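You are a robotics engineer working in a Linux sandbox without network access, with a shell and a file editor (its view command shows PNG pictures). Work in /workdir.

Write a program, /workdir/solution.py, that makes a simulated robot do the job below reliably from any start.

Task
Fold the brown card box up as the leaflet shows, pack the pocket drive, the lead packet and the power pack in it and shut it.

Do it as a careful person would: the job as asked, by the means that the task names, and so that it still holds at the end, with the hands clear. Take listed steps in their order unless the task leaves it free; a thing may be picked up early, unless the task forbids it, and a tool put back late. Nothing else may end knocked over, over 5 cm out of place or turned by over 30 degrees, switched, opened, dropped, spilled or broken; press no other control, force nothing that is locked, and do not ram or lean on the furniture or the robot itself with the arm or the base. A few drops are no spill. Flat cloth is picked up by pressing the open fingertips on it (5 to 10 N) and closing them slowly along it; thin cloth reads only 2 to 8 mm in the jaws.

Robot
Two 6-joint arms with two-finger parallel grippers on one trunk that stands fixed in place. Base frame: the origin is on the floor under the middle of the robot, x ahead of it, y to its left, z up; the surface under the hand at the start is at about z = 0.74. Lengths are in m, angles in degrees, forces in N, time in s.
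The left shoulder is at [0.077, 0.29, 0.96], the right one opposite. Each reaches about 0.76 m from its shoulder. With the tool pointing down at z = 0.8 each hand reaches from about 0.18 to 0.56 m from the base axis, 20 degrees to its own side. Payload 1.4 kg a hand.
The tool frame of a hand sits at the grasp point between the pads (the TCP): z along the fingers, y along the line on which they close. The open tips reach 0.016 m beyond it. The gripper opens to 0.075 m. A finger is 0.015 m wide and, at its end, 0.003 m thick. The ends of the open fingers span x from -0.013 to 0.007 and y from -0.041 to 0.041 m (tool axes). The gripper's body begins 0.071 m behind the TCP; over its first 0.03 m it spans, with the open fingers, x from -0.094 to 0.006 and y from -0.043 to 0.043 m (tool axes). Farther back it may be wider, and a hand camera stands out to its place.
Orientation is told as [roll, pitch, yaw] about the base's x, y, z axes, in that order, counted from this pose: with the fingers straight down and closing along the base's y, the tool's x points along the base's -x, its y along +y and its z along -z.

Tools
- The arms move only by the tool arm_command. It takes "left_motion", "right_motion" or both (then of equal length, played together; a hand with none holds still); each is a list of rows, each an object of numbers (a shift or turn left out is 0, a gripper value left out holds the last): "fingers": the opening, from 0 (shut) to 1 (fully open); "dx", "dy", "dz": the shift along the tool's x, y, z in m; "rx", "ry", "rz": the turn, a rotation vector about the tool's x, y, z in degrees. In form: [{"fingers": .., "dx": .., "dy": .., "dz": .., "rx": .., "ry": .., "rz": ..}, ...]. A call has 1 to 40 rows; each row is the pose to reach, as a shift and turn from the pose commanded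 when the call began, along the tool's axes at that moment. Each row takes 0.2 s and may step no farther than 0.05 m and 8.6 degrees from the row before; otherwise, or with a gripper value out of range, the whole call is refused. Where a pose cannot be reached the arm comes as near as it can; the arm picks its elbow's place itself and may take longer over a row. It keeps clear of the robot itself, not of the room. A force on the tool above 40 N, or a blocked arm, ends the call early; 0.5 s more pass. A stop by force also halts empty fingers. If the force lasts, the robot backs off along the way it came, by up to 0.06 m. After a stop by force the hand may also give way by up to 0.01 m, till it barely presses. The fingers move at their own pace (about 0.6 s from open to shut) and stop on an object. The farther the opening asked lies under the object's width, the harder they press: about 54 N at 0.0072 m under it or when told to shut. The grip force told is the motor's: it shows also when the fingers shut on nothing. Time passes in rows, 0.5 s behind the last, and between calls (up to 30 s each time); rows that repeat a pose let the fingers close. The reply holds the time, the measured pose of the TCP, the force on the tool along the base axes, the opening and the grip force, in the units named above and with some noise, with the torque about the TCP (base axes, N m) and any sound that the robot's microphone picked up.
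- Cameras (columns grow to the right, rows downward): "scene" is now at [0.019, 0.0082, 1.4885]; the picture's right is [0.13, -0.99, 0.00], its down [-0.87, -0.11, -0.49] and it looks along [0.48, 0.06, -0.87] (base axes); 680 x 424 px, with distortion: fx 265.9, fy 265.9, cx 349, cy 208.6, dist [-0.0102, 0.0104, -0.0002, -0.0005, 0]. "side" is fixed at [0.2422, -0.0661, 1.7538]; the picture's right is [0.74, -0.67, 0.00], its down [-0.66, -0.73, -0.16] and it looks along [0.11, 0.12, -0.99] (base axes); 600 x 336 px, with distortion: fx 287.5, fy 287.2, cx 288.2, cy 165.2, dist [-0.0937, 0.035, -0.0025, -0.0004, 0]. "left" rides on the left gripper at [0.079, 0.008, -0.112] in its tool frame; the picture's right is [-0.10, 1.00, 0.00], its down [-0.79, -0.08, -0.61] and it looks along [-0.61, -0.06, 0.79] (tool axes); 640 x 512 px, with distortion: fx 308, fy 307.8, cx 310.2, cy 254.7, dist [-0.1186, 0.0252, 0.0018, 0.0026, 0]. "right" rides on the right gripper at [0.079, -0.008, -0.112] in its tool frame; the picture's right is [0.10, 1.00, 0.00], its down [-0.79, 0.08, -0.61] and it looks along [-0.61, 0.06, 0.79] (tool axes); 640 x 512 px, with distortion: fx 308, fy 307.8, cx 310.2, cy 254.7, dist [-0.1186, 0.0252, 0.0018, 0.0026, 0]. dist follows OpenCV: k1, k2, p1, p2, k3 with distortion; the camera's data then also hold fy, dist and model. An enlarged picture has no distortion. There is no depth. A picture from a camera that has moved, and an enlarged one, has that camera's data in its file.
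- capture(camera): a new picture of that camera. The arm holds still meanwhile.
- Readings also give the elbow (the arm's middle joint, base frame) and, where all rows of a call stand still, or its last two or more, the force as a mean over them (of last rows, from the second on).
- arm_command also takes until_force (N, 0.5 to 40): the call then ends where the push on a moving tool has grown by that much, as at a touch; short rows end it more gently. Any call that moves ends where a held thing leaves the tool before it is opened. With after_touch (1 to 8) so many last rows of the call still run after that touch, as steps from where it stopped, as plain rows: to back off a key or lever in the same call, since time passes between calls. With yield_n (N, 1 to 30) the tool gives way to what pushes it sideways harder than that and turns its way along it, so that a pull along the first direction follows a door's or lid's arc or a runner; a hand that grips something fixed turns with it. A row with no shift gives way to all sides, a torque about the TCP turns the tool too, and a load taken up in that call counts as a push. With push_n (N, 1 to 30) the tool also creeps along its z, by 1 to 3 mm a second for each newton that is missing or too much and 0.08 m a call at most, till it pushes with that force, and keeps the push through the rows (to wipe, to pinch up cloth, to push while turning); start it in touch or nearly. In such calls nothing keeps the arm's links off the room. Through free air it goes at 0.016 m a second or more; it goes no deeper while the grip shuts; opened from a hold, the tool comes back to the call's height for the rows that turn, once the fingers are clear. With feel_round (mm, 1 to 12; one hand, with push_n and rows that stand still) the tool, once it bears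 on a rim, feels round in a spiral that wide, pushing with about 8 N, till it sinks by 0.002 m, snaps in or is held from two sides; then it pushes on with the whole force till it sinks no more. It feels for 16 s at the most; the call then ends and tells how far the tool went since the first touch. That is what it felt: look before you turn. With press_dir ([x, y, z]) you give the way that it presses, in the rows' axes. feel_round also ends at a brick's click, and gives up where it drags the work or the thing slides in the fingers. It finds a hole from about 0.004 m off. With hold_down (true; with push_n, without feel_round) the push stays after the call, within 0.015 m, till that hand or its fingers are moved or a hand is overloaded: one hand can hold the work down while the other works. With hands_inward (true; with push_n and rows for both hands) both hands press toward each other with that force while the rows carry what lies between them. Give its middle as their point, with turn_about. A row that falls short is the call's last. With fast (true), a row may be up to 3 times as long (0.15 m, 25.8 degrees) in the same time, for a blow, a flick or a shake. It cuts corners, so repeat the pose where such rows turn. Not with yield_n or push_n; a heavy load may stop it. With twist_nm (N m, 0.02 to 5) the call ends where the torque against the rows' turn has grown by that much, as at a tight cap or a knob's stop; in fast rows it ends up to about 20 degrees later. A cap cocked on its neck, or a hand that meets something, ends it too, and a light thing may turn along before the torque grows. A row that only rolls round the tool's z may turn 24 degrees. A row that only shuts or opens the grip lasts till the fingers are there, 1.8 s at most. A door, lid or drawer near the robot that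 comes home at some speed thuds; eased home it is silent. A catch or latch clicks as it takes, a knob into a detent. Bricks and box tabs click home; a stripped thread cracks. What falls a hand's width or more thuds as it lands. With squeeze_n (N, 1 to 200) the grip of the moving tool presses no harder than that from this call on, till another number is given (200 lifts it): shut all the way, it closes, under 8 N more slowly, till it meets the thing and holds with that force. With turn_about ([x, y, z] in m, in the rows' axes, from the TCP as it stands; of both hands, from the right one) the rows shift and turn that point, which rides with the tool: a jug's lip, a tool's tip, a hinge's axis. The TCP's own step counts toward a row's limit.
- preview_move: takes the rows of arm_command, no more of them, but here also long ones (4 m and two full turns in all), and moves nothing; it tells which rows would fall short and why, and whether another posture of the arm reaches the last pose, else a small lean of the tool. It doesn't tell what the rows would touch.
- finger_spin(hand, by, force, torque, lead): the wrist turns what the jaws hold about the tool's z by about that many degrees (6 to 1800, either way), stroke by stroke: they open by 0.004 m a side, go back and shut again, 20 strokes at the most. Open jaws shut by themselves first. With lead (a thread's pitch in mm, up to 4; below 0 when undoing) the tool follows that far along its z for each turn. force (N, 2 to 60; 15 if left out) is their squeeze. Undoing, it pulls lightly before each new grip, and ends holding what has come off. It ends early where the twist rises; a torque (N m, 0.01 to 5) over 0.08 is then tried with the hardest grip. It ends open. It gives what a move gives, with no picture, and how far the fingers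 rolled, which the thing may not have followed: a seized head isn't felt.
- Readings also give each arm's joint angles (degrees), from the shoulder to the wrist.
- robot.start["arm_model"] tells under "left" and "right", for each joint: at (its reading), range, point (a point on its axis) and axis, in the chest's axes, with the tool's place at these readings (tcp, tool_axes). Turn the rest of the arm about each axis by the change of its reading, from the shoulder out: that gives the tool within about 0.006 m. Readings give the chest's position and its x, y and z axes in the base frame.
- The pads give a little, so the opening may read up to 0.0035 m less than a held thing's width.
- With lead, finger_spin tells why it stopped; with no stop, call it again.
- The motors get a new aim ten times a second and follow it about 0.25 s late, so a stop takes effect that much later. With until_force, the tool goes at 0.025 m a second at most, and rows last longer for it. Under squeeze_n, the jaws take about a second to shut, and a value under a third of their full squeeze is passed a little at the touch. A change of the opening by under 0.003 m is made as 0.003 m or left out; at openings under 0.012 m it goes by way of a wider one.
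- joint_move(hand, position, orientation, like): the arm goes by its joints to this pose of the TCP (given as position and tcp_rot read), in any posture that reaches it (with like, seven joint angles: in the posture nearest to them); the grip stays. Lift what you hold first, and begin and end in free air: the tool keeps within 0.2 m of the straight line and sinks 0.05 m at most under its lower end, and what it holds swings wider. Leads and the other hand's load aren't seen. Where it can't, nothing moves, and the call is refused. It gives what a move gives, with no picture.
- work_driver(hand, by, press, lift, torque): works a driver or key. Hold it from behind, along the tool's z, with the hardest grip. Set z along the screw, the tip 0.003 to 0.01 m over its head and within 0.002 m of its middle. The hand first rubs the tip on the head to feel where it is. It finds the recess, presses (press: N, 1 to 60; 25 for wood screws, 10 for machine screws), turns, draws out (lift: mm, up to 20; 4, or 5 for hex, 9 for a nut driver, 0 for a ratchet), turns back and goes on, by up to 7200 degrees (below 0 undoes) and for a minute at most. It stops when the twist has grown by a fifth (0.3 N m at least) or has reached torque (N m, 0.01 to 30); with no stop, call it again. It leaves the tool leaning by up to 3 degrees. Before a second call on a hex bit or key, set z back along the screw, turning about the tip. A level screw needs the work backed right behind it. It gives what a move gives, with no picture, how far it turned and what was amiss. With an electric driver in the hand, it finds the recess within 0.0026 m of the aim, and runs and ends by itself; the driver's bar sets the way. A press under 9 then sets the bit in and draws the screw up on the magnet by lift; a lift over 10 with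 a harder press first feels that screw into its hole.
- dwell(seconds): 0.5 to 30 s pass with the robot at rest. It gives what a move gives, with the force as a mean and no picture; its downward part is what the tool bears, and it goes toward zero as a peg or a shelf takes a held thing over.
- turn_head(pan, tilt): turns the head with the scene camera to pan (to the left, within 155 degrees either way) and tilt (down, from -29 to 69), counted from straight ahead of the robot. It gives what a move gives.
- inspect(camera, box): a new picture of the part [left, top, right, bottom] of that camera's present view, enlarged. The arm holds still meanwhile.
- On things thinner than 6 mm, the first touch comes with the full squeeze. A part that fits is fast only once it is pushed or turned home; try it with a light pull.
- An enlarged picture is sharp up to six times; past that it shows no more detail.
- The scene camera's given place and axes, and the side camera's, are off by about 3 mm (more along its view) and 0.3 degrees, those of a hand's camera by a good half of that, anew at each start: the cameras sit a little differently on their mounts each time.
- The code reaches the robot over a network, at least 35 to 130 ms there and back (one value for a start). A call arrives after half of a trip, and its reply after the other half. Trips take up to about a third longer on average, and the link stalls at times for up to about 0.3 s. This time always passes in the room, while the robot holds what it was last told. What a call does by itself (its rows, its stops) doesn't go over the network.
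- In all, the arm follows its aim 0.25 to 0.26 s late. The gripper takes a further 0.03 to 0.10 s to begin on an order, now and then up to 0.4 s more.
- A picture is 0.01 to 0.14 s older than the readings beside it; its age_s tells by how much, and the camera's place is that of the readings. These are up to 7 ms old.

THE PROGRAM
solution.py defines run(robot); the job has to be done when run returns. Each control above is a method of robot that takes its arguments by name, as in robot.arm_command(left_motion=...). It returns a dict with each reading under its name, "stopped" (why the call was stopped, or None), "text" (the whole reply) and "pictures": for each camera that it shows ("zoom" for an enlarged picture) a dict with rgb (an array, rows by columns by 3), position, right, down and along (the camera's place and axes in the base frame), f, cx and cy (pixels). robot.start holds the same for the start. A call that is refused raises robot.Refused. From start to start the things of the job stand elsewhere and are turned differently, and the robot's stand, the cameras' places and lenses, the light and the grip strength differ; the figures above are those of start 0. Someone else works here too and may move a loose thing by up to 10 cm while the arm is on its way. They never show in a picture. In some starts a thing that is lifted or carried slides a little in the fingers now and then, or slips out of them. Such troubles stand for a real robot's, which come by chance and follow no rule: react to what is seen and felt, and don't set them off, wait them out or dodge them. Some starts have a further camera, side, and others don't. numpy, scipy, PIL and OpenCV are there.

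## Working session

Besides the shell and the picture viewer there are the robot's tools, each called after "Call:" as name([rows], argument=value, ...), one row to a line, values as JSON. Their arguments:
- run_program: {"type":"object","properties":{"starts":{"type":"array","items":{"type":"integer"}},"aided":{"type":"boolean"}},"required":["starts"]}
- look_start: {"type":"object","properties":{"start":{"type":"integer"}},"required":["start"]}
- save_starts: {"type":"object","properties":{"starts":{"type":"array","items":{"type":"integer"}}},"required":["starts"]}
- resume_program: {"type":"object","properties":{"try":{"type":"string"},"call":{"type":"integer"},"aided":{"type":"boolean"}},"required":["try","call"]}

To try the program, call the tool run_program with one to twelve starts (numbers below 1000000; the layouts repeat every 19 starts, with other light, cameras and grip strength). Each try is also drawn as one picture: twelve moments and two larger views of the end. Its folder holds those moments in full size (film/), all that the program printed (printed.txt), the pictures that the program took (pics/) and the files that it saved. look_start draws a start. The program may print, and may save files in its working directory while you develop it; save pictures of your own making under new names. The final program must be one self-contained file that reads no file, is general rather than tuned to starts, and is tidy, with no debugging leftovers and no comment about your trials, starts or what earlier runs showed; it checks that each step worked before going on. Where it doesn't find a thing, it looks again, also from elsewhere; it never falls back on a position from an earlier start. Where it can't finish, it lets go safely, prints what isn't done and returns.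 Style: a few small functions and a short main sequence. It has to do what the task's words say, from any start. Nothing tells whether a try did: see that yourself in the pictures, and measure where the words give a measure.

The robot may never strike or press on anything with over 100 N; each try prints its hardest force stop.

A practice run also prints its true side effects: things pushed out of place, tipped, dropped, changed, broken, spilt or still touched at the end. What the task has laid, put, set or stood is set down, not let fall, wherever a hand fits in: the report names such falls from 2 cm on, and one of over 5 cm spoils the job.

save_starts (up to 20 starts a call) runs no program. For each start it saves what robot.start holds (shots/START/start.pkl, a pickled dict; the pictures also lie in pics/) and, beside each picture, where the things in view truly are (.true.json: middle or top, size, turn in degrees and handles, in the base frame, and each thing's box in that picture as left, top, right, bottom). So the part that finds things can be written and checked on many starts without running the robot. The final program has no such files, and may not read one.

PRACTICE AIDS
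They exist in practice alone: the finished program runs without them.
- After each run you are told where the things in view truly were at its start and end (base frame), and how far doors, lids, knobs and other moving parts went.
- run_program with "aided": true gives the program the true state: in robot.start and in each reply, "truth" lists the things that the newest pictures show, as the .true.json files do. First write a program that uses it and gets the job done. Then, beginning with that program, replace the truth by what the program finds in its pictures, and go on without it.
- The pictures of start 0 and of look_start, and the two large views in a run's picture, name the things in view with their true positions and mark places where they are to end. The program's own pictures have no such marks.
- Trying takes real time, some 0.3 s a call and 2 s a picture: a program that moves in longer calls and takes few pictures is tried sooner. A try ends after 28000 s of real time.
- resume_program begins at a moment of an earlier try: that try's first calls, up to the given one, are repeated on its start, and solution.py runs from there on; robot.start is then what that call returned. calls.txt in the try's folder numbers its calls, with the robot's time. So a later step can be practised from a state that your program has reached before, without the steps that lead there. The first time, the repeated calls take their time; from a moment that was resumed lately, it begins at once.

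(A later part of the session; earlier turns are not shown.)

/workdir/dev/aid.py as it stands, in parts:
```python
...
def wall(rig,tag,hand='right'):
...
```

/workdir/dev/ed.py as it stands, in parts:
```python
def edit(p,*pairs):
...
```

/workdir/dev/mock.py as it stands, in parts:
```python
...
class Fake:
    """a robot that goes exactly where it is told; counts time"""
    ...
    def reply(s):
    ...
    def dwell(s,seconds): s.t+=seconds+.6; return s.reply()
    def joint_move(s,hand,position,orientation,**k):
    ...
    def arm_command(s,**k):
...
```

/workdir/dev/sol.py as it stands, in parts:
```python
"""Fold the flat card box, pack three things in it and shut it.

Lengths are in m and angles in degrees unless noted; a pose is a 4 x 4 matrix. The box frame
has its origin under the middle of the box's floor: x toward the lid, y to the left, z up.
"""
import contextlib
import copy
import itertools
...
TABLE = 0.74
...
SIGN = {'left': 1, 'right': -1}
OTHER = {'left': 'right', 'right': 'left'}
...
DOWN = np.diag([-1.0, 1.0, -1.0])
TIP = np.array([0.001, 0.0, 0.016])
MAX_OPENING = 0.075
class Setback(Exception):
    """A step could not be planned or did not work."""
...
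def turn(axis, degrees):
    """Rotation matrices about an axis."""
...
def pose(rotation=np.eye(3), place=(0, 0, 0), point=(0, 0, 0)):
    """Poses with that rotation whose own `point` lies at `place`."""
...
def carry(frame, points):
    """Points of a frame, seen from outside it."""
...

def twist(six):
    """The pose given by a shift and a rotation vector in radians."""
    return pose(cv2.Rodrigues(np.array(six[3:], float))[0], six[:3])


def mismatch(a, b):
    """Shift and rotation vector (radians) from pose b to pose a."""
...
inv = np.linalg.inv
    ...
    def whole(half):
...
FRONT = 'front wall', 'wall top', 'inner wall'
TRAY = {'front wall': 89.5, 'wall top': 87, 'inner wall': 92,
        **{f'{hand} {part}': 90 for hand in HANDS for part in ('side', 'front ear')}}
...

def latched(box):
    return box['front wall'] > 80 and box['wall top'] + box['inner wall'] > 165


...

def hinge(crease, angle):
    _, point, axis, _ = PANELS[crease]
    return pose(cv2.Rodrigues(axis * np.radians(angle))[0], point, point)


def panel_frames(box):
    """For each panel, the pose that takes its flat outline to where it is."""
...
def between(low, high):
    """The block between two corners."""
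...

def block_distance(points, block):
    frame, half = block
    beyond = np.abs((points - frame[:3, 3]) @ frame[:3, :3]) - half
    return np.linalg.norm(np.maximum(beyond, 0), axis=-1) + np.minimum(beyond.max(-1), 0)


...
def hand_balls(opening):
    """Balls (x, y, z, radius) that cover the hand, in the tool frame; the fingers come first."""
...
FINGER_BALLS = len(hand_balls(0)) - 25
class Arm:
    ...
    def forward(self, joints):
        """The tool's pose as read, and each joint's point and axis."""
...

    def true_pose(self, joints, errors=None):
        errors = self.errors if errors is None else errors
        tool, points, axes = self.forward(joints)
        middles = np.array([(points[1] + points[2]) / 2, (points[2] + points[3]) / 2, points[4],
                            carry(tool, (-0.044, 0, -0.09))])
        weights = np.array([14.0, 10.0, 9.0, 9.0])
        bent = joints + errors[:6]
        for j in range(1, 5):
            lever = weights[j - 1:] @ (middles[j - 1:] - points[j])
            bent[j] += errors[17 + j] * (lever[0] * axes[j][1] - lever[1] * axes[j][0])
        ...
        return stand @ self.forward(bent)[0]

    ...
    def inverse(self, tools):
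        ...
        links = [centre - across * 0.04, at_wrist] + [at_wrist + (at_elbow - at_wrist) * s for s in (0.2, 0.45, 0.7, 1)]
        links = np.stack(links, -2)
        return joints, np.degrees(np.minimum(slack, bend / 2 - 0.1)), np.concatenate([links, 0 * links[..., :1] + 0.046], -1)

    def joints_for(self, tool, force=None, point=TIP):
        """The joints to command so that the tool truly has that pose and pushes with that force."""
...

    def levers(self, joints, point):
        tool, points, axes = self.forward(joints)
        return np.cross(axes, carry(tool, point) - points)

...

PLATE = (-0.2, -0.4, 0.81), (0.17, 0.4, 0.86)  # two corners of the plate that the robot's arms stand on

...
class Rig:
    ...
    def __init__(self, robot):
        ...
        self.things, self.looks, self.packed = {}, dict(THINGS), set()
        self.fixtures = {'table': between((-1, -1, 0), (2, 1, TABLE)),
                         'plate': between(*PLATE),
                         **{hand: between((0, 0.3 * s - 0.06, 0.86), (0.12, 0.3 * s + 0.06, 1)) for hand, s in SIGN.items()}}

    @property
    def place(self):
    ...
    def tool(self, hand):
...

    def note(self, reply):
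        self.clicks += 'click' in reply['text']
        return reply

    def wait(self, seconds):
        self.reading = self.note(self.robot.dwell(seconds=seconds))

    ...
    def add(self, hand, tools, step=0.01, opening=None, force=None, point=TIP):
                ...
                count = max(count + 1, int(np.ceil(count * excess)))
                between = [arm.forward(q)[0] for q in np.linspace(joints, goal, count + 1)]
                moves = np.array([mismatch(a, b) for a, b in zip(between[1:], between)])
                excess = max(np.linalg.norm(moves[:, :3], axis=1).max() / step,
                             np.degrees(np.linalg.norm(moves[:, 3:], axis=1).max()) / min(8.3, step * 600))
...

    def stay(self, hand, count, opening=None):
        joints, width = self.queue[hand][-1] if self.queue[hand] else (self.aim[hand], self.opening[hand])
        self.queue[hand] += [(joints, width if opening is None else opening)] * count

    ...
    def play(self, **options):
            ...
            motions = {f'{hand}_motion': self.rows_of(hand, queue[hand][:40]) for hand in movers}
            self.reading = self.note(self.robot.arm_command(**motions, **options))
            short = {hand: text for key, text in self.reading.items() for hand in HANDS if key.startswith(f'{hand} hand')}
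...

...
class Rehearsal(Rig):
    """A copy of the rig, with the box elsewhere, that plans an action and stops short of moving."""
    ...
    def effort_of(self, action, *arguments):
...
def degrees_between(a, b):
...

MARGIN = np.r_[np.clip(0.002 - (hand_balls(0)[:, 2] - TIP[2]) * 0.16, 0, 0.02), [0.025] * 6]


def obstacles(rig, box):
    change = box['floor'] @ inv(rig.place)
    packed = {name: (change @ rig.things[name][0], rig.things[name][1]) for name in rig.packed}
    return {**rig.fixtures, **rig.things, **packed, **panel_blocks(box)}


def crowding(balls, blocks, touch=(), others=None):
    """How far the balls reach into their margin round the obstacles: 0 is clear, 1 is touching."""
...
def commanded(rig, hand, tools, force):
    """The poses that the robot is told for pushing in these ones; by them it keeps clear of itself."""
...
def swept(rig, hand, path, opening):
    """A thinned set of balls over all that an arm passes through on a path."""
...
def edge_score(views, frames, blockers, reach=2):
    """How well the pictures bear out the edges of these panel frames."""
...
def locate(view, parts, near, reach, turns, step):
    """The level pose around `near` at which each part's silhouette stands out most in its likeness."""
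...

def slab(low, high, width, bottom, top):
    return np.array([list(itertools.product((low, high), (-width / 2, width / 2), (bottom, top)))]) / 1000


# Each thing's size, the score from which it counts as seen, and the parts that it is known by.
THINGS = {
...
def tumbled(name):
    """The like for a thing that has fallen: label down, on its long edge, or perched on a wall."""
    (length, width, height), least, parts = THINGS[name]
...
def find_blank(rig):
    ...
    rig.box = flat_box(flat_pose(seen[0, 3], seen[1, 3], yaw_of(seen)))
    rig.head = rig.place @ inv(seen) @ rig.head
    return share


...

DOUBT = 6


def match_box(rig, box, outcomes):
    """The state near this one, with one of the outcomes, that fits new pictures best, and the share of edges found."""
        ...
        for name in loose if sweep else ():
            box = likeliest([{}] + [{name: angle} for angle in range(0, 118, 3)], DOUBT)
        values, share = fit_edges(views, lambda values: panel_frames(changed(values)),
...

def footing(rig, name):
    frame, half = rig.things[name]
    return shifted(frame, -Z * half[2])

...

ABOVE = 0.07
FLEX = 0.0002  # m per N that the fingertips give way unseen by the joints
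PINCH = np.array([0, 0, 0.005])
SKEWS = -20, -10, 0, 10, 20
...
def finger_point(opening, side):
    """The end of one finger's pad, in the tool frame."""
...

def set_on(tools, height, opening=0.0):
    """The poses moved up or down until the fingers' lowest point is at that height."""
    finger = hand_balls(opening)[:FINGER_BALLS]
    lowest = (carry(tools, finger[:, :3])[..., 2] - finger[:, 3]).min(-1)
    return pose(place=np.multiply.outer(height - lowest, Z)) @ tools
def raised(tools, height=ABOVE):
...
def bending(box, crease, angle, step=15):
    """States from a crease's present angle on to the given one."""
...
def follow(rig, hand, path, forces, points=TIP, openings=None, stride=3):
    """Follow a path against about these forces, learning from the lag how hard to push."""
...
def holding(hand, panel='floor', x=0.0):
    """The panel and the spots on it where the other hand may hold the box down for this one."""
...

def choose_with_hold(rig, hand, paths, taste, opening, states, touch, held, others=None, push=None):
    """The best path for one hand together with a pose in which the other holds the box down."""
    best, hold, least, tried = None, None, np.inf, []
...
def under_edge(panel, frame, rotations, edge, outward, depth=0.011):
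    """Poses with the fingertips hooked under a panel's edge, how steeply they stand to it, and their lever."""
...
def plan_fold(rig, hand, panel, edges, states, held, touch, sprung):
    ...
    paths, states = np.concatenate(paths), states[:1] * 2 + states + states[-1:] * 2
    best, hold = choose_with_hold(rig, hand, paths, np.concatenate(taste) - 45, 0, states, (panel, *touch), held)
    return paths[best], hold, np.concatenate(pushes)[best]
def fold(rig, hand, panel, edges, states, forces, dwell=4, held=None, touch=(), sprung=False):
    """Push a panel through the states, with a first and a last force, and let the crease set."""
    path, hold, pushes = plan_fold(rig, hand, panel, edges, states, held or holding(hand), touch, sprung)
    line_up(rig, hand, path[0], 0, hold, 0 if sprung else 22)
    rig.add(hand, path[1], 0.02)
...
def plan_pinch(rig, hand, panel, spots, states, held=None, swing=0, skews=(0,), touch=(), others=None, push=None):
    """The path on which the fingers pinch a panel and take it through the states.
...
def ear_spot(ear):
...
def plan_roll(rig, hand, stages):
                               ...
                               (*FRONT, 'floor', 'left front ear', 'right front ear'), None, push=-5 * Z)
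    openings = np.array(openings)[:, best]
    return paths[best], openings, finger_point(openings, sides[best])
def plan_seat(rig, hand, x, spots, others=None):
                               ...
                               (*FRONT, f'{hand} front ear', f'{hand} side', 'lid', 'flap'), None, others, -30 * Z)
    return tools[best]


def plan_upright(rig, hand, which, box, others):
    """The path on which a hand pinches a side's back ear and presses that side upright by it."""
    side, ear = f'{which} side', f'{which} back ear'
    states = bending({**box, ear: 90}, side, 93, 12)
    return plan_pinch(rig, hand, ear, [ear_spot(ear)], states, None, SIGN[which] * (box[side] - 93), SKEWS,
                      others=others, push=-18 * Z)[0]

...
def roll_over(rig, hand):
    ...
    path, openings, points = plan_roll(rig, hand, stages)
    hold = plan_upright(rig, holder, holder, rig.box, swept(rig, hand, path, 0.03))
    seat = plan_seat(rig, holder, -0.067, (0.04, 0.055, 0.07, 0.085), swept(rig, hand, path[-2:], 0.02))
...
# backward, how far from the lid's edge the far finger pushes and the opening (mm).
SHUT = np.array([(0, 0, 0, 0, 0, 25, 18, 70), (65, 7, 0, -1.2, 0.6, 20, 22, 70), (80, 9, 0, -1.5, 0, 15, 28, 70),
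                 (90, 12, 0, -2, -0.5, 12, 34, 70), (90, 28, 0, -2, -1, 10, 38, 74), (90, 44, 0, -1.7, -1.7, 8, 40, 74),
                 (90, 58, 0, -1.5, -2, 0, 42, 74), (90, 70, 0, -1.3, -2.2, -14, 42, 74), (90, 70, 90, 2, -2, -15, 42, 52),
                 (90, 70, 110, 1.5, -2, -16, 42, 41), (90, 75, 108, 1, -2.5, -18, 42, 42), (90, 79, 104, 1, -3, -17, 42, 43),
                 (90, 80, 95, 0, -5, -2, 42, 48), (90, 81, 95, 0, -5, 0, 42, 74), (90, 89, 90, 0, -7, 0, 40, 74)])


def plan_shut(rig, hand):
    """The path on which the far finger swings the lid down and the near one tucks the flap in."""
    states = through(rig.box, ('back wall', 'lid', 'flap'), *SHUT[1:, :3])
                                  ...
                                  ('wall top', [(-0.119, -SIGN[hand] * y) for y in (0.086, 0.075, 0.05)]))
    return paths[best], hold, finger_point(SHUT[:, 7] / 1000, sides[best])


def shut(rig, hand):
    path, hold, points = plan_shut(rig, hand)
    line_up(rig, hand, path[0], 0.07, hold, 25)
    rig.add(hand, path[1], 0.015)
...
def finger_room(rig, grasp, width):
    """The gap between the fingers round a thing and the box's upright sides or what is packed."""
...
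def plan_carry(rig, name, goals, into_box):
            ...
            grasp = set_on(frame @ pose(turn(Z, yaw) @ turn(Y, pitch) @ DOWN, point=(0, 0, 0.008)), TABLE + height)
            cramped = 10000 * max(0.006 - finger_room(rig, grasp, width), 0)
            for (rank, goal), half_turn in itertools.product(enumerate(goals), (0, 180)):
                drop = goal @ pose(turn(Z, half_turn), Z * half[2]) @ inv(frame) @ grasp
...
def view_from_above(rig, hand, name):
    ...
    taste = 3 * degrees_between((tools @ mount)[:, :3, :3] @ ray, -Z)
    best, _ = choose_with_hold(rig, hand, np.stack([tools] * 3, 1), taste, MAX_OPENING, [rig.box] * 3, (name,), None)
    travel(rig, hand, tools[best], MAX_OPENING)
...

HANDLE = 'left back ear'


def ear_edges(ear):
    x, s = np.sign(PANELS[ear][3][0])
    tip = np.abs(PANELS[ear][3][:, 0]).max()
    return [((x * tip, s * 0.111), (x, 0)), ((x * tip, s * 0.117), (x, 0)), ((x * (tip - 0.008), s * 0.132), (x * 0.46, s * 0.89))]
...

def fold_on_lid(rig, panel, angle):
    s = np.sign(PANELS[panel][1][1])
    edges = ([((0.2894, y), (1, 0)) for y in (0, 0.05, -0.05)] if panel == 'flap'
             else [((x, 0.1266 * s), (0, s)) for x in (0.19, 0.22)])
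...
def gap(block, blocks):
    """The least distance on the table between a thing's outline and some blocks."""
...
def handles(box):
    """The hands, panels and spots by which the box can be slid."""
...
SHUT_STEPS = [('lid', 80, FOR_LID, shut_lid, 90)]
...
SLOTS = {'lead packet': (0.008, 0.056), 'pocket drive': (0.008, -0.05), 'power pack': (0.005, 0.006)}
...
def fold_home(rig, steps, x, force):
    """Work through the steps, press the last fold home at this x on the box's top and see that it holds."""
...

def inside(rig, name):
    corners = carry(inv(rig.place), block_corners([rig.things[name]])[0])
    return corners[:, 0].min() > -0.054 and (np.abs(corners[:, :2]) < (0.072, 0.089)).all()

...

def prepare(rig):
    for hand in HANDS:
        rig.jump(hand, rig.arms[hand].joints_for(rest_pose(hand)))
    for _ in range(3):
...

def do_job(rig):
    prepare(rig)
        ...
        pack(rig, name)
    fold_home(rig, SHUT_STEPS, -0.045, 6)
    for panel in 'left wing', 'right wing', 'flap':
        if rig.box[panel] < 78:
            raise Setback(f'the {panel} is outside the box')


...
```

```bash
cd /workdir && cp dev/sol.py /tmp/sol_before_tidy.py && awk 'length>120 && !/TRACE/ {print FILENAME":"FNR": "$0}' dev/src/*.py | sed 's/dev.src.//'; python3 -m pyflakes dev/sol.py 2>&1 | head
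```

```text
20_arm.py:110:         return joints, np.degrees(np.minimum(slack, bend / 2 - 0.1)), np.concatenate([links, 0 * links[..., :1] + 0.046], -1)
30_rig.py:26:                          **{hand: between((0, 0.3 * s - 0.06, 0.86), (0.12, 0.3 * s + 0.06, 1)) for hand, s in SIGN.items()}}
30_rig.py:63:         self.reading = self.note(self.robot.joint_move(hand=hand, position=tool[:3, 3].tolist(), orientation=angles.tolist()))
30_rig.py:115:             short = {hand: text for key, text in self.reading.items() for hand in HANDS if key.startswith(f'{hand} hand')}
30_rig.py:195:         squares = (centres[near] ** 2).sum(-1)[..., None] + (others[:, :3] ** 2).sum(-1) - 2 * centres[near] @ others[:, :3].T
30_rig.py:217:                 crowd = np.maximum(crowd, crowding(arm.balls(paths[numbers[batch], k], opening)[1], scenes[k], touch, others))
40_vision.py:15:         green = (self.colour[..., 2] - self.colour[..., 1] > 0.17) & (self.colour[..., 1] < 0) & (self.colour[..., 0] > 4)
40_vision.py:373:         return {**box, **max(changes, key=lambda change: edge_score(views, panel_frames({**box, **change}), blockers, slack)
40_vision.py:376:     for bend, slack, sweep, reaches in ((0.5, 5, False, (16, 10, 6)), (6, 2, True, (8, 5, 4)), (6, 2, False, (5, 4, 3))):
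40_vision.py:394:         place, _ = max((locate(wide, [(like_card, shape)], rig.place, 0.14, range(-45, 46, 3), 0.003) for shape in shapes),
40_vision.py:396:         share, box = max((share, box), match_box(rig, {**rig.box, 'floor': place}, outcomes), key=lambda found: found[0])
50_skills.py:93:     others, aimed = (swept(rig, OTHER[hand], tools, opening) for tools in (path, commanded(rig, OTHER[hand], path, push)))
50_skills.py:175:     best, hold = choose_with_hold(rig, hand, paths, np.array(taste), opening, states + [rig.box] * 2, (ear,), holding(hand), push=-7.5 * outward)
50_skills.py:242:         return set_on(pose(rotations, carry(floor, np.r_[edge, 0] - np.outer(shares, 0.02 * outward)), TIP), TABLE + 0.0015)
50_skills.py:256:         steps, slopes, levers = map(np.array, zip(*(under_edge(panel, frame, grid[near], edge, outward) for frame in frames)))
50_skills.py:260:             cost += np.where((shares > 0.4) & (slopes[0] < 75), 60 * (1 - shares) + 3 * np.maximum(slopes[0] - 60, 0), np.inf)
50_skills.py:286:     follow(rig, hand, path[3:-2], pushes[1:] * np.linspace(*forces, len(pushes) - 1)[:, None], stride=1 if sprung else 3)
50_skills.py:310:     best, hold = choose_with_hold(rig, hand, paths, np.concatenate(taste), 0.025, states, (panel, *touch), held, others, push)
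50_skills.py:376:     return [{**state, 'floor': box['floor'] @ hinge(wall, -state[wall])} for state in bending({**box, wall: 0}, wall, angle, 10)]
50_skills.py:432:         rotations = rig.place[:3, :3] @ turn(X, -SIGN[hand] * leans) @ turn(Y, -tilts * share) @ turn(Z, -90 * sides) @ DOWN
50_skills.py:447:     best, _ = choose_with_hold(rig, hand, paths, 2 * np.abs(leans - 10) + (25 - tilts) * (3 if stages[0, 5] else 1), 0.03, states[:1] + states + states[-1:] * 2,
50_skills.py:455:     spots, yaws, leans, tilts = np.array(list(itertools.product(spots, range(0, 360, 90), range(0, 51, 10), range(-20, 21, 10)))).T
50_skills.py:459:     best, _ = choose_with_hold(rig, hand, np.stack([raised(tools, 0.03), tools, tools], 1), taste, 0, [{**rig.box, **TRAY}] * 3,
50_skills.py:560:                  (90, 58, 0, -1.5, -2, 0, 42, 74), (90, 70, 0, -1.3, -2.2, -14, 42, 74), (90, 70, 90, 2, -2, -15, 42, 52),
50_skills.py:561:                  (90, 70, 110, 1.5, -2, -16, 42, 41), (90, 75, 108, 1, -2.5, -18, 42, 42), (90, 79, 104, 1, -3, -17, 42, 43),
50_skills.py:573:         tips = np.array([0.2537, 0, 0]) - depth / 1000 * np.array([np.cos(slant), 0, np.sin(slant)]) + np.outer(across, SIGN[hand] * Y)
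50_skills.py:577:     best, hold = choose_with_hold(rig, hand, paths, 0.4 * np.abs(leans) + 500 * across, 0.074, states[:1] + states + states[-1:],
50_skills.py:602:     return min([1] + [(block_distance(carry(grasp, finger[:, :3]), blocks[name]) - finger[:, 3]).min() for name in near])
50_skills.py:621:                 taste.append(0.8 * abs(pitch) + 0.1 * swing + 3 * rank + 1000 * (width - 2 * half[1]) + 25 * (height > 0.01) + cramped)
50_skills.py:642:     path = paths[choose_with_hold(rig, hand, paths, degrees_between(up, Z), 0, [rig.box] * 4, (name,), None, push=-5 * Z)[0]]
60_main.py:11:     return [((x * tip, s * 0.111), (x, 0)), ((x * tip, s * 0.117), (x, 0)), ((x * (tip - 0.008), s * 0.132), (x * 0.46, s * 0.89))]
60_main.py:58:     states = [rig.box] + bending({**rig.box, 'back wall': 0, 'lid': 0, panel: max(rig.box[panel], 55)}, panel, angle, 20)
60_main.py:59:     spots = [(0.17, 0), (0.15, 0.04), (0.15, -0.04)] if panel == 'flap' else [(0.185, 0), (0.185, -0.04 * s), (0.15, 0), (0.22, 0)]
60_main.py:102:     if (np.abs(corners[:, :2]) < half[:2] + (0.043, 0.02)).all() and not any(gap((frame, half), [other]) < 0.012 for other in others):
60_main.py:132:         if (corners[:, 0].max() > far - margin / 3 or corners[:, 1].min() < right - 0.02 or corners[:, 1].max() > left + 0.02
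60_main.py:153:         return [(hand, f'{side} side', [(x, 0.127 * SIGN[side]) for x in (0.03, 0, -0.03)]) for hand in HANDS for side in HANDS]
60_main.py:167:             drag, handle = min((Rehearsal(rig, rig.place).effort_of(slide_box, *handle, place), handle) for handle in handles(rig.box))
60_main.py:230:         open_steps = [k for k, (crease, least, *_) in enumerate(steps) if rig.box[crease] < least * (0.6 if k < passed else 1)]
60_main.py:317:     return ([f'fold the {crease}' for crease in unfolded] + [f'pack the {name}' for name in SLOTS if name not in rig.packed]
python3.13: No module named pyflakes
```

```bash
cd /workdir && cp -r dev/src dev/src_pretidy && python3 - <<'E'
import sys; sys.path.insert(0,'dev'); from ed import edit
edit('10_geometry.py',
('''"""Fold the flat card box, pack three things in it and shut it.

Lengths''','''"""Fold the flat card box, pack three things in it and shut it.

The blank serves as the target on which the cameras and both arms are calibrated. Card springs
back, so one hand holds the box down while the other bends each crease past its angle. After each
step a model of the box is fitted to new pictures, and a step that has not held is taken again.

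Lengths'''),
('''def twist(six):''','''def twist(six):'''),
('''def hinge(crease, angle):
''','''def hinge(crease, angle):
    """The motion of a panel against its parent when its crease is bent."""
'''),
('''def latched(box):
''','''def latched(box):
    """Whether the front wall is rolled over the ears, so that the tray stands."""
'''),
('''def block_distance(points, block):
''','''def block_distance(points, block):
    """How far points lie outside a block; negative within it."""
'''))
edit('20_arm.py',
('''    def true_pose(self, joints, errors=None):
''','''    def true_pose(self, joints, errors=None):
        """Where the tool truly is for these joint readings."""
'''),
('''        links = np.stack(links, -2)
        return joints, np.degrees(np.minimum(slack, bend / 2 - 0.1)), np.concatenate([links, 0 * links[..., :1] + 0.046], -1)
''','''        links = np.stack(links, -2)
        balls = np.concatenate([links, np.full_like(links[..., :1], 0.046)], -1)
        return joints, np.degrees(np.minimum(slack, bend / 2 - 0.1)), balls
'''),
('''    def levers(self, joints, point):
''','''    def levers(self, joints, point):
        """Each joint's torque for a unit force along x, y and z at a point of the tool."""
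'''))
edit('30_rig.py',
("PLATE = (-0.2, -0.4, 0.81)","# ---------------------------------------------------------------- the robot\n\nPLATE = (-0.2, -0.4, 0.81)"),
('''        self.fixtures = {'table': between((-1, -1, 0), (2, 1, TABLE)),
                         'plate': between(*PLATE),
                         **{hand: between((0, 0.3 * s - 0.06, 0.86), (0.12, 0.3 * s + 0.06, 1)) for hand, s in SIGN.items()}}
''','''        self.fixtures = {'table': between((-1, -1, 0), (2, 1, TABLE)), 'plate': between(*PLATE)}
        for hand, s in SIGN.items():
            self.fixtures[f'{hand} shoulder'] = between((0, 0.3 * s - 0.06, 0.86), (0.12, 0.3 * s + 0.06, 1))
'''),
('''        self.reading = self.note(self.robot.joint_move(hand=hand, position=tool[:3, 3].tolist(), orientation=angles.tolist()))
''','''        self.note(self.robot.joint_move(hand=hand, position=tool[:3, 3].tolist(), orientation=angles.tolist()))
'''),
('''    def note(self, reply):
        self.clicks += 'click' in reply['text']
        return reply
''','''    def note(self, reply):
        self.reading = reply
        self.clicks += 'click' in reply['text']
'''),
("self.reading = self.note(self.robot.dwell(seconds=seconds))","self.note(self.robot.dwell(seconds=seconds))"),
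("self.reading = self.note(self.robot.arm_command(**motions, **options))","self.note(self.robot.arm_command(**motions, **options))"),
('''                between = [arm.forward(q)[0] for q in np.linspace(joints, goal, count + 1)]
                moves = np.array([mismatch(a, b) for a, b in zip(between[1:], between)])
''','''                way = [arm.forward(q)[0] for q in np.linspace(joints, goal, count + 1)]
                moves = np.array([mismatch(a, b) for a, b in zip(way[1:], way)])
'''),
('''    def stay(self, hand, count, opening=None):
''','''    def stay(self, hand, count, opening=None):
        """Queue rows in which only the fingers may move."""
'''),
('''            short = {hand: text for key, text in self.reading.items() for hand in HANDS if key.startswith(f'{hand} hand')}
''','''            short = {hand: text for key, text in self.reading.items() for hand in HANDS
                     if key.startswith(f'{hand} hand')}
'''),
('''MARGIN = np.r_[np.clip''','''# The clearance wanted round each ball of hand and forearm; it grows from the fingertips up.
MARGIN = np.r_[np.clip'''),
('''def obstacles(rig, box):
''','''def obstacles(rig, box):
    """All blocks to keep clear of, with the box in this state."""
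'''),
('''        squares = (centres[near] ** 2).sum(-1)[..., None] + (others[:, :3] ** 2).sum(-1) - 2 * centres[near] @ others[:, :3].T
''','''        ours, theirs = centres[near], others[:, :3]
        squares = (ours ** 2).sum(-1)[..., None] + (theirs ** 2).sum(-1) - 2 * ours @ theirs.T
'''),
('''                crowd = np.maximum(crowd, crowding(arm.balls(paths[numbers[batch], k], opening)[1], scenes[k], touch, others))
''','''                balls = arm.balls(paths[numbers[batch], k], opening)[1]
                crowd = np.maximum(crowd, crowding(balls, scenes[k], touch, others))
'''))
edit('40_vision.py',
('''        green = (self.colour[..., 2] - self.colour[..., 1] > 0.17) & (self.colour[..., 1] < 0) & (self.colour[..., 0] > 4)
''','''        bright, red, yellow = np.moveaxis(self.colour, -1, 0)
        green = (yellow - red > 0.17) & (red < 0) & (bright > 4)
'''),
('''def slab(low, high, width, bottom, top):
''','''def slab(low, high, width, bottom, top):
    """The corners of a part of a thing, from its measures in mm."""
'''),
("# Each thing's size, the score from which it counts as seen, and the parts that it is known by.","# Each thing's looks: its size, the score from which it counts as seen, and the parts that it is known by."),
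("The like for a thing that has fallen: label down","The looks of a thing that has fallen: label down"),
('''    rig.head = rig.place @ inv(seen) @ rig.head
    return share
''','''    rig.head = rig.place @ inv(seen) @ rig.head
'''),
('''DOUBT = 6


''',''),
('''        return {**box, **max(changes, key=lambda change: edge_score(views, panel_frames({**box, **change}), blockers, slack)
                             - doubt * bool(change))}

    for bend, slack, sweep, reaches in ((0.5, 5, False, (16, 10, 6)), (6, 2, True, (8, 5, 4)), (6, 2, False, (5, 4, 3))):
''','''        scores = [edge_score(views, panel_frames({**box, **change}), blockers, slack) - doubt * bool(change)
                  for change in changes]
        return {**box, **changes[np.argmax(scores)]}

    for bend, slack, sweep, reaches in (0.5, 5, False, (16, 10, 6)), (6, 2, True, (8, 5, 4)), (6, 2, False, (5, 4, 3)):
'''),
("range(0, 118, 3)], DOUBT)","range(0, 118, 3)], doubt=6)"),
('''        place, _ = max((locate(wide, [(like_card, shape)], rig.place, 0.14, range(-45, 46, 3), 0.003) for shape in shapes),
                       key=lambda found: found[1])
        share, box = max((share, box), match_box(rig, {**rig.box, 'floor': place}, outcomes), key=lambda found: found[0])
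''','''        places = [locate(wide, [(like_card, shape)], rig.place, 0.14, range(-45, 46, 3), 0.003) for shape in shapes]
        moved = {**rig.box, 'floor': max(places, key=lambda found: found[1])[0]}
        share, box = max((share, box), match_box(rig, moved, outcomes), key=lambda found: found[0])
'''),
('''def footing(rig, name):
''','''def footing(rig, name):
    """The pose of the middle of a thing's underside."""
'''))
edit('50_skills.py',
("ABOVE = 0.07\n","ABOVE = 0.07  # the height from which the hands come down to their work\n"),
('''def set_on(tools, height, opening=0.0):
    """The poses moved up or down until the fingers' lowest point is at that height."""
    finger = hand_balls(opening)[:FINGER_BALLS]
''','''def set_on(tools, height):
    """The poses moved up or down until the shut fingers' lowest point is at that height."""
    finger = hand_balls(0)[:FINGER_BALLS]
'''),
('''    others, aimed = (swept(rig, OTHER[hand], tools, opening) for tools in (path, commanded(rig, OTHER[hand], path, push)))
''','''    others = swept(rig, OTHER[hand], path, opening)
    aimed = swept(rig, OTHER[hand], commanded(rig, OTHER[hand], path, push), opening)
'''),
('''def choose_with_hold(rig, hand, paths, taste, opening, states, touch, held, others=None, push=None):
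    """The best path for one hand together with a pose in which the other holds the box down."""''',
'''def choose(rig, hand, paths, taste, opening, states, touch, held=None, others=None, push=None):
    """The number of the best path for one hand, and if asked for a pose in which the other holds the box down."""'''),
('''choose_with_hold(rig, hand, paths, np.array(taste), opening, states + [rig.box] * 2, (ear,), holding(hand), push=-7.5 * outward)''',
'''choose(rig, hand, paths, np.array(taste), opening, states + [rig.box] * 2, (ear,), holding(hand),
                        push=-7.5 * outward)'''),
('''        return set_on(pose(rotations, carry(floor, np.r_[edge, 0] - np.outer(shares, 0.02 * outward)), TIP), TABLE + 0.0015)
''','''        spots = carry(floor, np.r_[edge, 0] - np.outer(shares, 0.02 * outward))
        return set_on(pose(rotations, spots, TIP), TABLE + 0.0015)
'''),
('''        steps, slopes, levers = map(np.array, zip(*(under_edge(panel, frame, grid[near], edge, outward) for frame in frames)))
''','''        hooks = [under_edge(panel, frame, grid[near], edge, outward) for frame in frames]
        steps, slopes, levers = map(np.array, zip(*hooks))
'''),
('''            cost += np.where((shares > 0.4) & (slopes[0] < 75), 60 * (1 - shares) + 3 * np.maximum(slopes[0] - 60, 0), np.inf)
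''','''            awkward = 60 * (1 - shares) + 3 * np.maximum(slopes[0] - 60, 0)
            cost += np.where((shares > 0.4) & (slopes[0] < 75), awkward, np.inf)
'''),
("choose_with_hold(rig, hand, paths, np.concatenate(taste) - 45,","choose(rig, hand, paths, np.concatenate(taste) - 45,"),
('''    """Push a panel through the states, with a first and a last force, and let the crease set."""''',
'''    """Push a panel through the states, with a first and a last force, and let the crease set.

    A sprung panel stands off the table until it is held down, so the fingers get under it first."""'''),
('''    follow(rig, hand, path[3:-2], pushes[1:] * np.linspace(*forces, len(pushes) - 1)[:, None], stride=1 if sprung else 3)
''','''    pushes = pushes[1:] * np.linspace(*forces, len(pushes) - 1)[:, None]
    follow(rig, hand, path[3:-2], pushes, stride=1 if sprung else 3)
'''),
("choose_with_hold(rig, hand, paths, np.concatenate(taste), 0.025,","choose(rig, hand, paths, np.concatenate(taste), 0.025,"),
('''    return [{**state, 'floor': box['floor'] @ hinge(wall, -state[wall])} for state in bending({**box, wall: 0}, wall, angle, 10)]
''','''    states = bending({**box, wall: 0}, wall, angle, 10)
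    return [{**state, 'floor': box['floor'] @ hinge(wall, -state[wall])} for state in states]
'''),
('''        rotations = rig.place[:3, :3] @ turn(X, -SIGN[hand] * leans) @ turn(Y, -tilts * share) @ turn(Z, -90 * sides) @ DOWN
''','''        rotations = (rig.place[:3, :3] @ turn(X, -SIGN[hand] * leans) @ turn(Y, -tilts * share)
                     @ turn(Z, -90 * sides) @ DOWN)
'''),
(("    best, _ = choose_with_hold(rig, hand, paths, 2 * np.abs(leans - 10)","    openings = np.array(openings)[:, best]"),
'''    taste = 2 * np.abs(leans - 10) + (25 - tilts) * (3 if stages[0, 5] else 1)
    best, _ = choose(rig, hand, paths, taste, 0.03, states[:1] + states + states[-1:] * 2,
                     (*FRONT, 'floor', 'left front ear', 'right front ear'), push=-5 * Z)
'''),
('''    spots, yaws, leans, tilts = np.array(list(itertools.product(spots, range(0, 360, 90), range(0, 51, 10), range(-20, 21, 10)))).T
''','''    choices = itertools.product(spots, range(0, 360, 90), range(0, 51, 10), range(-20, 21, 10))
    spots, yaws, leans, tilts = np.array(list(choices)).T
'''),
(("    best, _ = choose_with_hold(rig, hand, np.stack([raised(tools, 0.03)","    return tools[best]"),
'''    best, _ = choose(rig, hand, np.stack([raised(tools, 0.03), tools, tools], 1), taste, 0, [{**rig.box, **TRAY}] * 3,
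                     (*FRONT, f'{hand} front ear', f'{hand} side', 'lid', 'flap'), others=others, push=-30 * Z)
'''),
('''def plan_upright(rig, hand, which, box, others):
    """The path on which a hand pinches a side's back ear and presses that side upright by it."""
    side, ear = f'{which} side', f'{which} back ear'
    states = bending({**box, ear: 90}, side, 93, 12)
    return plan_pinch(rig, hand, ear, [ear_spot(ear)], states, None, SIGN[which] * (box[side] - 93), SKEWS,
''','''def plan_upright(rig, hand, others):
    """The path on which a hand pinches its side's back ear and presses that side upright by it."""
    side, ear = f'{hand} side', f'{hand} back ear'
    states = bending({**rig.box, ear: 90}, side, 93, 12)
    return plan_pinch(rig, hand, ear, [ear_spot(ear)], states, None, SIGN[hand] * (rig.box[side] - 93), SKEWS,
'''),
("plan_upright(rig, holder, holder, rig.box, swept","plan_upright(rig, holder, swept"),
(("SHUT = np.array(","def plan_shut"),'''SHUT = np.array([(0, 0, 0, 0, 0, 25, 18, 70), (65, 7, 0, -1.2, 0.6, 20, 22, 70), (80, 9, 0, -1.5, 0, 15, 28, 70),
                 (90, 12, 0, -2, -0.5, 12, 34, 70), (90, 28, 0, -2, -1, 10, 38, 74), (90, 44, 0, -1.7, -1.7, 8, 40, 74),
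                 (90, 58, 0, -1.5, -2, 0, 42, 74), (90, 70, 0, -1.3, -2.2, -14, 42, 74),
                 (90, 70, 90, 2, -2, -15, 42, 52), (90, 70, 110, 1.5, -2, -16, 42, 41),
                 (90, 75, 108, 1, -2.5, -18, 42, 42), (90, 79, 104, 1, -3, -17, 42, 43),
                 (90, 80, 95, 0, -5, -2, 42, 48), (90, 81, 95, 0, -5, 0, 42, 74), (90, 89, 90, 0, -7, 0, 40, 74)])


'''),
('''        tips = np.array([0.2537, 0, 0]) - depth / 1000 * np.array([np.cos(slant), 0, np.sin(slant)]) + np.outer(across, SIGN[hand] * Y)
''','''        tips = 0.2537 * X - depth / 1000 * (np.cos(slant) * X + np.sin(slant) * Z) + np.outer(across, SIGN[hand] * Y)
'''),
(("    best, hold = choose_with_hold(rig, hand, paths, 0.4 * np.abs(leans)","    return paths[best], hold, finger_point(SHUT"),
'''    best, hold = choose(rig, hand, paths, 0.4 * np.abs(leans) + 500 * across, 0.074, states[:1] + states + states[-1:],
                        ('lid', 'flap', *FRONT, 'left front ear', 'right front ear'),
                        ('wall top', [(-0.119, -SIGN[hand] * y) for y in (0.086, 0.075, 0.05)]))
'''),
('''def shut(rig, hand):
''','''def shut(rig, hand):
    """Swing the lid down and tuck its flap in, while the other hand holds the front wall."""
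'''),
('''    return min([1] + [(block_distance(carry(grasp, finger[:, :3]), blocks[name]) - finger[:, 3]).min() for name in near])
''','''    gaps = [block_distance(carry(grasp, finger[:, :3]), blocks[name]) - finger[:, 3] for name in near]
    return np.min(gaps, initial=1)
'''),
('''            cramped = 10000 * max(0.006 - finger_room(rig, grasp, width), 0)
''','''            awkward = (0.8 * abs(pitch) + 1000 * (width - 2 * half[1]) + 25 * (height > 0.01)
                       + 10000 * max(0.006 - finger_room(rig, grasp, width), 0))
'''),
("taste.append(0.8 * abs(pitch) + 0.1 * swing + 3 * rank + 1000 * (width - 2 * half[1]) + 25 * (height > 0.01) + cramped)","taste.append(awkward + 0.1 * swing + 3 * rank)"),
("choose_with_hold(rig, hand, paths, degrees_between(up, Z), 0, [rig.box] * 4, (name,), None, push=-5 * Z)","choose(rig, hand, paths, degrees_between(up, Z), 0, [rig.box] * 4, (name,), push=-5 * Z)"),
("choose_with_hold(rig, hand, np.stack([tools] * 3, 1), taste, MAX_OPENING, [rig.box] * 3, (name,), None)","choose(rig, hand, np.stack([tools] * 3, 1), taste, MAX_OPENING, [rig.box] * 3, (name,))"))
edit('60_main.py',
("HANDLE = 'left back ear'\n","HANDLE = 'left back ear'  # the first fold; the blank is then slid and tipped by it\n"),
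('''def ear_edges(ear):
''','''def ear_edges(ear):
    """Places on an ear's rim to get the fingers under, each with its outward direction."""
'''),
('''(x, 0)), ((x * (tip - 0.008), s * 0.132), (x * 0.46, s * 0.89))]''','''(x, 0)),
            ((x * (tip - 0.008), s * 0.132), (x * 0.46, s * 0.89))]'''),
('''    states = [rig.box] + bending({**rig.box, 'back wall': 0, 'lid': 0, panel: max(rig.box[panel], 55)}, panel, angle, 20)
    spots = [(0.17, 0), (0.15, 0.04), (0.15, -0.04)] if panel == 'flap' else [(0.185, 0), (0.185, -0.04 * s), (0.15, 0), (0.22, 0)]
''','''    pressed = {**rig.box, 'back wall': 0, 'lid': 0, panel: max(rig.box[panel], 55)}
    states = [rig.box] + bending(pressed, panel, angle, 20)
    spots = ([(0.17, 0), (0.15, 0.04), (0.15, -0.04)] if panel == 'flap'
             else [(0.185, 0), (0.185, -0.04 * s), (0.15, 0), (0.22, 0)])
'''),
('''def fold_on_lid(rig, panel, angle):
''','''def fold_on_lid(rig, panel, angle):
    """Fold a wing or the flap up against the lid, which the other hand presses down."""
'''),
('''    if (np.abs(corners[:, :2]) < half[:2] + (0.043, 0.02)).all() and not any(gap((frame, half), [other]) < 0.012 for other in others):
''','''    if (np.abs(corners[:, :2]) < half[:2] + (0.043, 0.02)).all() and gap((frame, half), others) >= 0.012:
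'''),
('''        if (corners[:, 0].max() > far - margin / 3 or corners[:, 1].min() < right - 0.02 or corners[:, 1].max() > left + 0.02
''','''        low, high = corners.min(0), corners.max(0)
        if (high[0] > far - margin / 3 or low[1] < right - 0.02 or high[1] > left + 0.02
'''),
('''for x in (0.03, 0, -0.03)]) for hand in HANDS for side in HANDS]''','''for x in (0.03, 0, -0.03)])
                for hand in HANDS for side in HANDS]'''),
('''            drag, handle = min((Rehearsal(rig, rig.place).effort_of(slide_box, *handle, place), handle) for handle in handles(rig.box))
            if effort + 0.2 * drag < least:
                least, slide = effort + 0.2 * drag, (*handle, place)
''','''            sliding, handle = min((Rehearsal(rig, rig.place).effort_of(slide_box, *handle, place), handle)
                                  for handle in handles(rig.box))
            if effort + 0.2 * sliding < least:
                least, slide = effort + 0.2 * sliding, (*handle, place)
'''),
('''        open_steps = [k for k, (crease, least, *_) in enumerate(steps) if rig.box[crease] < least * (0.6 if k < passed else 1)]
''','''        open_steps = [k for k, (crease, least, *_) in enumerate(steps)
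                      if rig.box[crease] < least * (0.6 if k < passed else 1)]
'''),
('''def inside(rig, name):
''','''def inside(rig, name):
    """Whether a thing lies within the walls and leaves room for the flap."""
'''),
('''def prepare(rig):
''','''def prepare(rig):
    """Find the blank, the mat and the things, and calibrate the hands."""
'''),
('''    fold_home(rig, SHUT_STEPS, -0.045, 6)
    for panel in 'left wing', 'right wing', 'flap':
        if rig.box[panel] < 78:
            raise Setback(f'the {panel} is outside the box')
''','''    fold_home(rig, SHUT_STEPS, -0.045, 6)
    check_tucked_in(rig)
'''),
('''def do_job(rig):''','''def check_tucked_in(rig):
    for panel in 'left wing', 'right wing', 'flap':
        if rig.box[panel] < 78:
            raise Setback(f'the {panel} is outside the box')


def do_job(rig):'''),
('''    return ([f'fold the {crease}' for crease in unfolded] + [f'pack the {name}' for name in SLOTS if name not in rig.packed]
            + ['shut the lid'])
''','''    unpacked = [name for name in SLOTS if name not in rig.packed]
    return [f'fold the {crease}' for crease in unfolded] + [f'pack the {name}' for name in unpacked] + ['shut the lid']
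'''))
s=open('dev/aid.py').read()
E
sh dev/build.sh; grep -n "choose_with_hold" dev/src/*.py; awk 'length>120 && !/TRACE/ {print FILENAME":"FNR": "$0}' dev/src/*.py
cat > /tmp/reg.py <<'E'
import sys,importlib.util,hashlib
spec=importlib.util.spec_from_file_location('sol',sys.argv[1]); m=importlib.util.module_from_spec(spec); sys.modules['sol']=m; spec.loader.exec_module(m)
sys.path.insert(0,'/workdir/dev')
import mock,numpy as np,whole
plain=mock.Fake.arm_command; log=[]
def rec(s,**k):
    log.append([list(r.values()) for h in('left','right') for r in k.get(h+'_motion') or []]); return plain(s,**k)
mock.Fake.arm_command=rec
for s in map(int,sys.argv[2].split(',')):
    log.clear(); whole.whole(s); A=np.concatenate(log); print('SUM',s,len(log),A.shape,f'{np.abs(A).sum():.4f}')
E
export OMP_NUM_THREADS=1; nproc; (python3 /tmp/reg.py /tmp/sol_before_tidy.py 2,7 > /tmp/r1.txt 2>&1 &  python3 /tmp/reg.py dev/sol.py 2,7 > /tmp/r2.txt 2>&1; wait); cut -c1-150 /tmp/r1.txt /tmp/r2.txt
```

```text
1
2 OK [ 139.3  636.  -297.   199. ] sim 594 cpu 101 r:pd=15 r:lp=10 l:lbe=0 l:lbe=26 >[328,-44,-9]#5 l:lbe=1 l:lbe=32 r:rs=43 r:rbe=24 >[328,-44,4]#2 l
SUM 2 139 (4052, 7) 182610.3842
7 OK [ 239.1  745.  -295.   169. ] sim 608 cpu 73 r:lp=21 l:pp=15 r:pd=9 l:lbe=0 l:lbe=28 >[385,-57,4]#1 l:lbe=1 l:lbe=40 r:rs=41 r:rbe=32 r:rfe=30 l:
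SUM 7 150 (4090, 7) 172722.8041
2 OK [ 139.3  636.  -297.   199. ] sim 594 cpu 101 r:pd=15 r:lp=10 l:lbe=0 l:lbe=26 >[328,-44,-9]#5 l:lbe=1 l:lbe=32 r:rs=43 r:rbe=24 >[328,-44,4]#2 l
SUM 2 139 (4052, 7) 182610.3842
7 OK [ 239.1  745.  -295.   169. ] sim 608 cpu 73 r:lp=21 l:pp=15 r:pd=9 l:lbe=0 l:lbe=28 >[385,-57,4]#1 l:lbe=1 l:lbe=40 r:rs=41 r:rbe=32 r:rfe=30 l:
SUM 7 150 (4090, 7) 172722.8041
```

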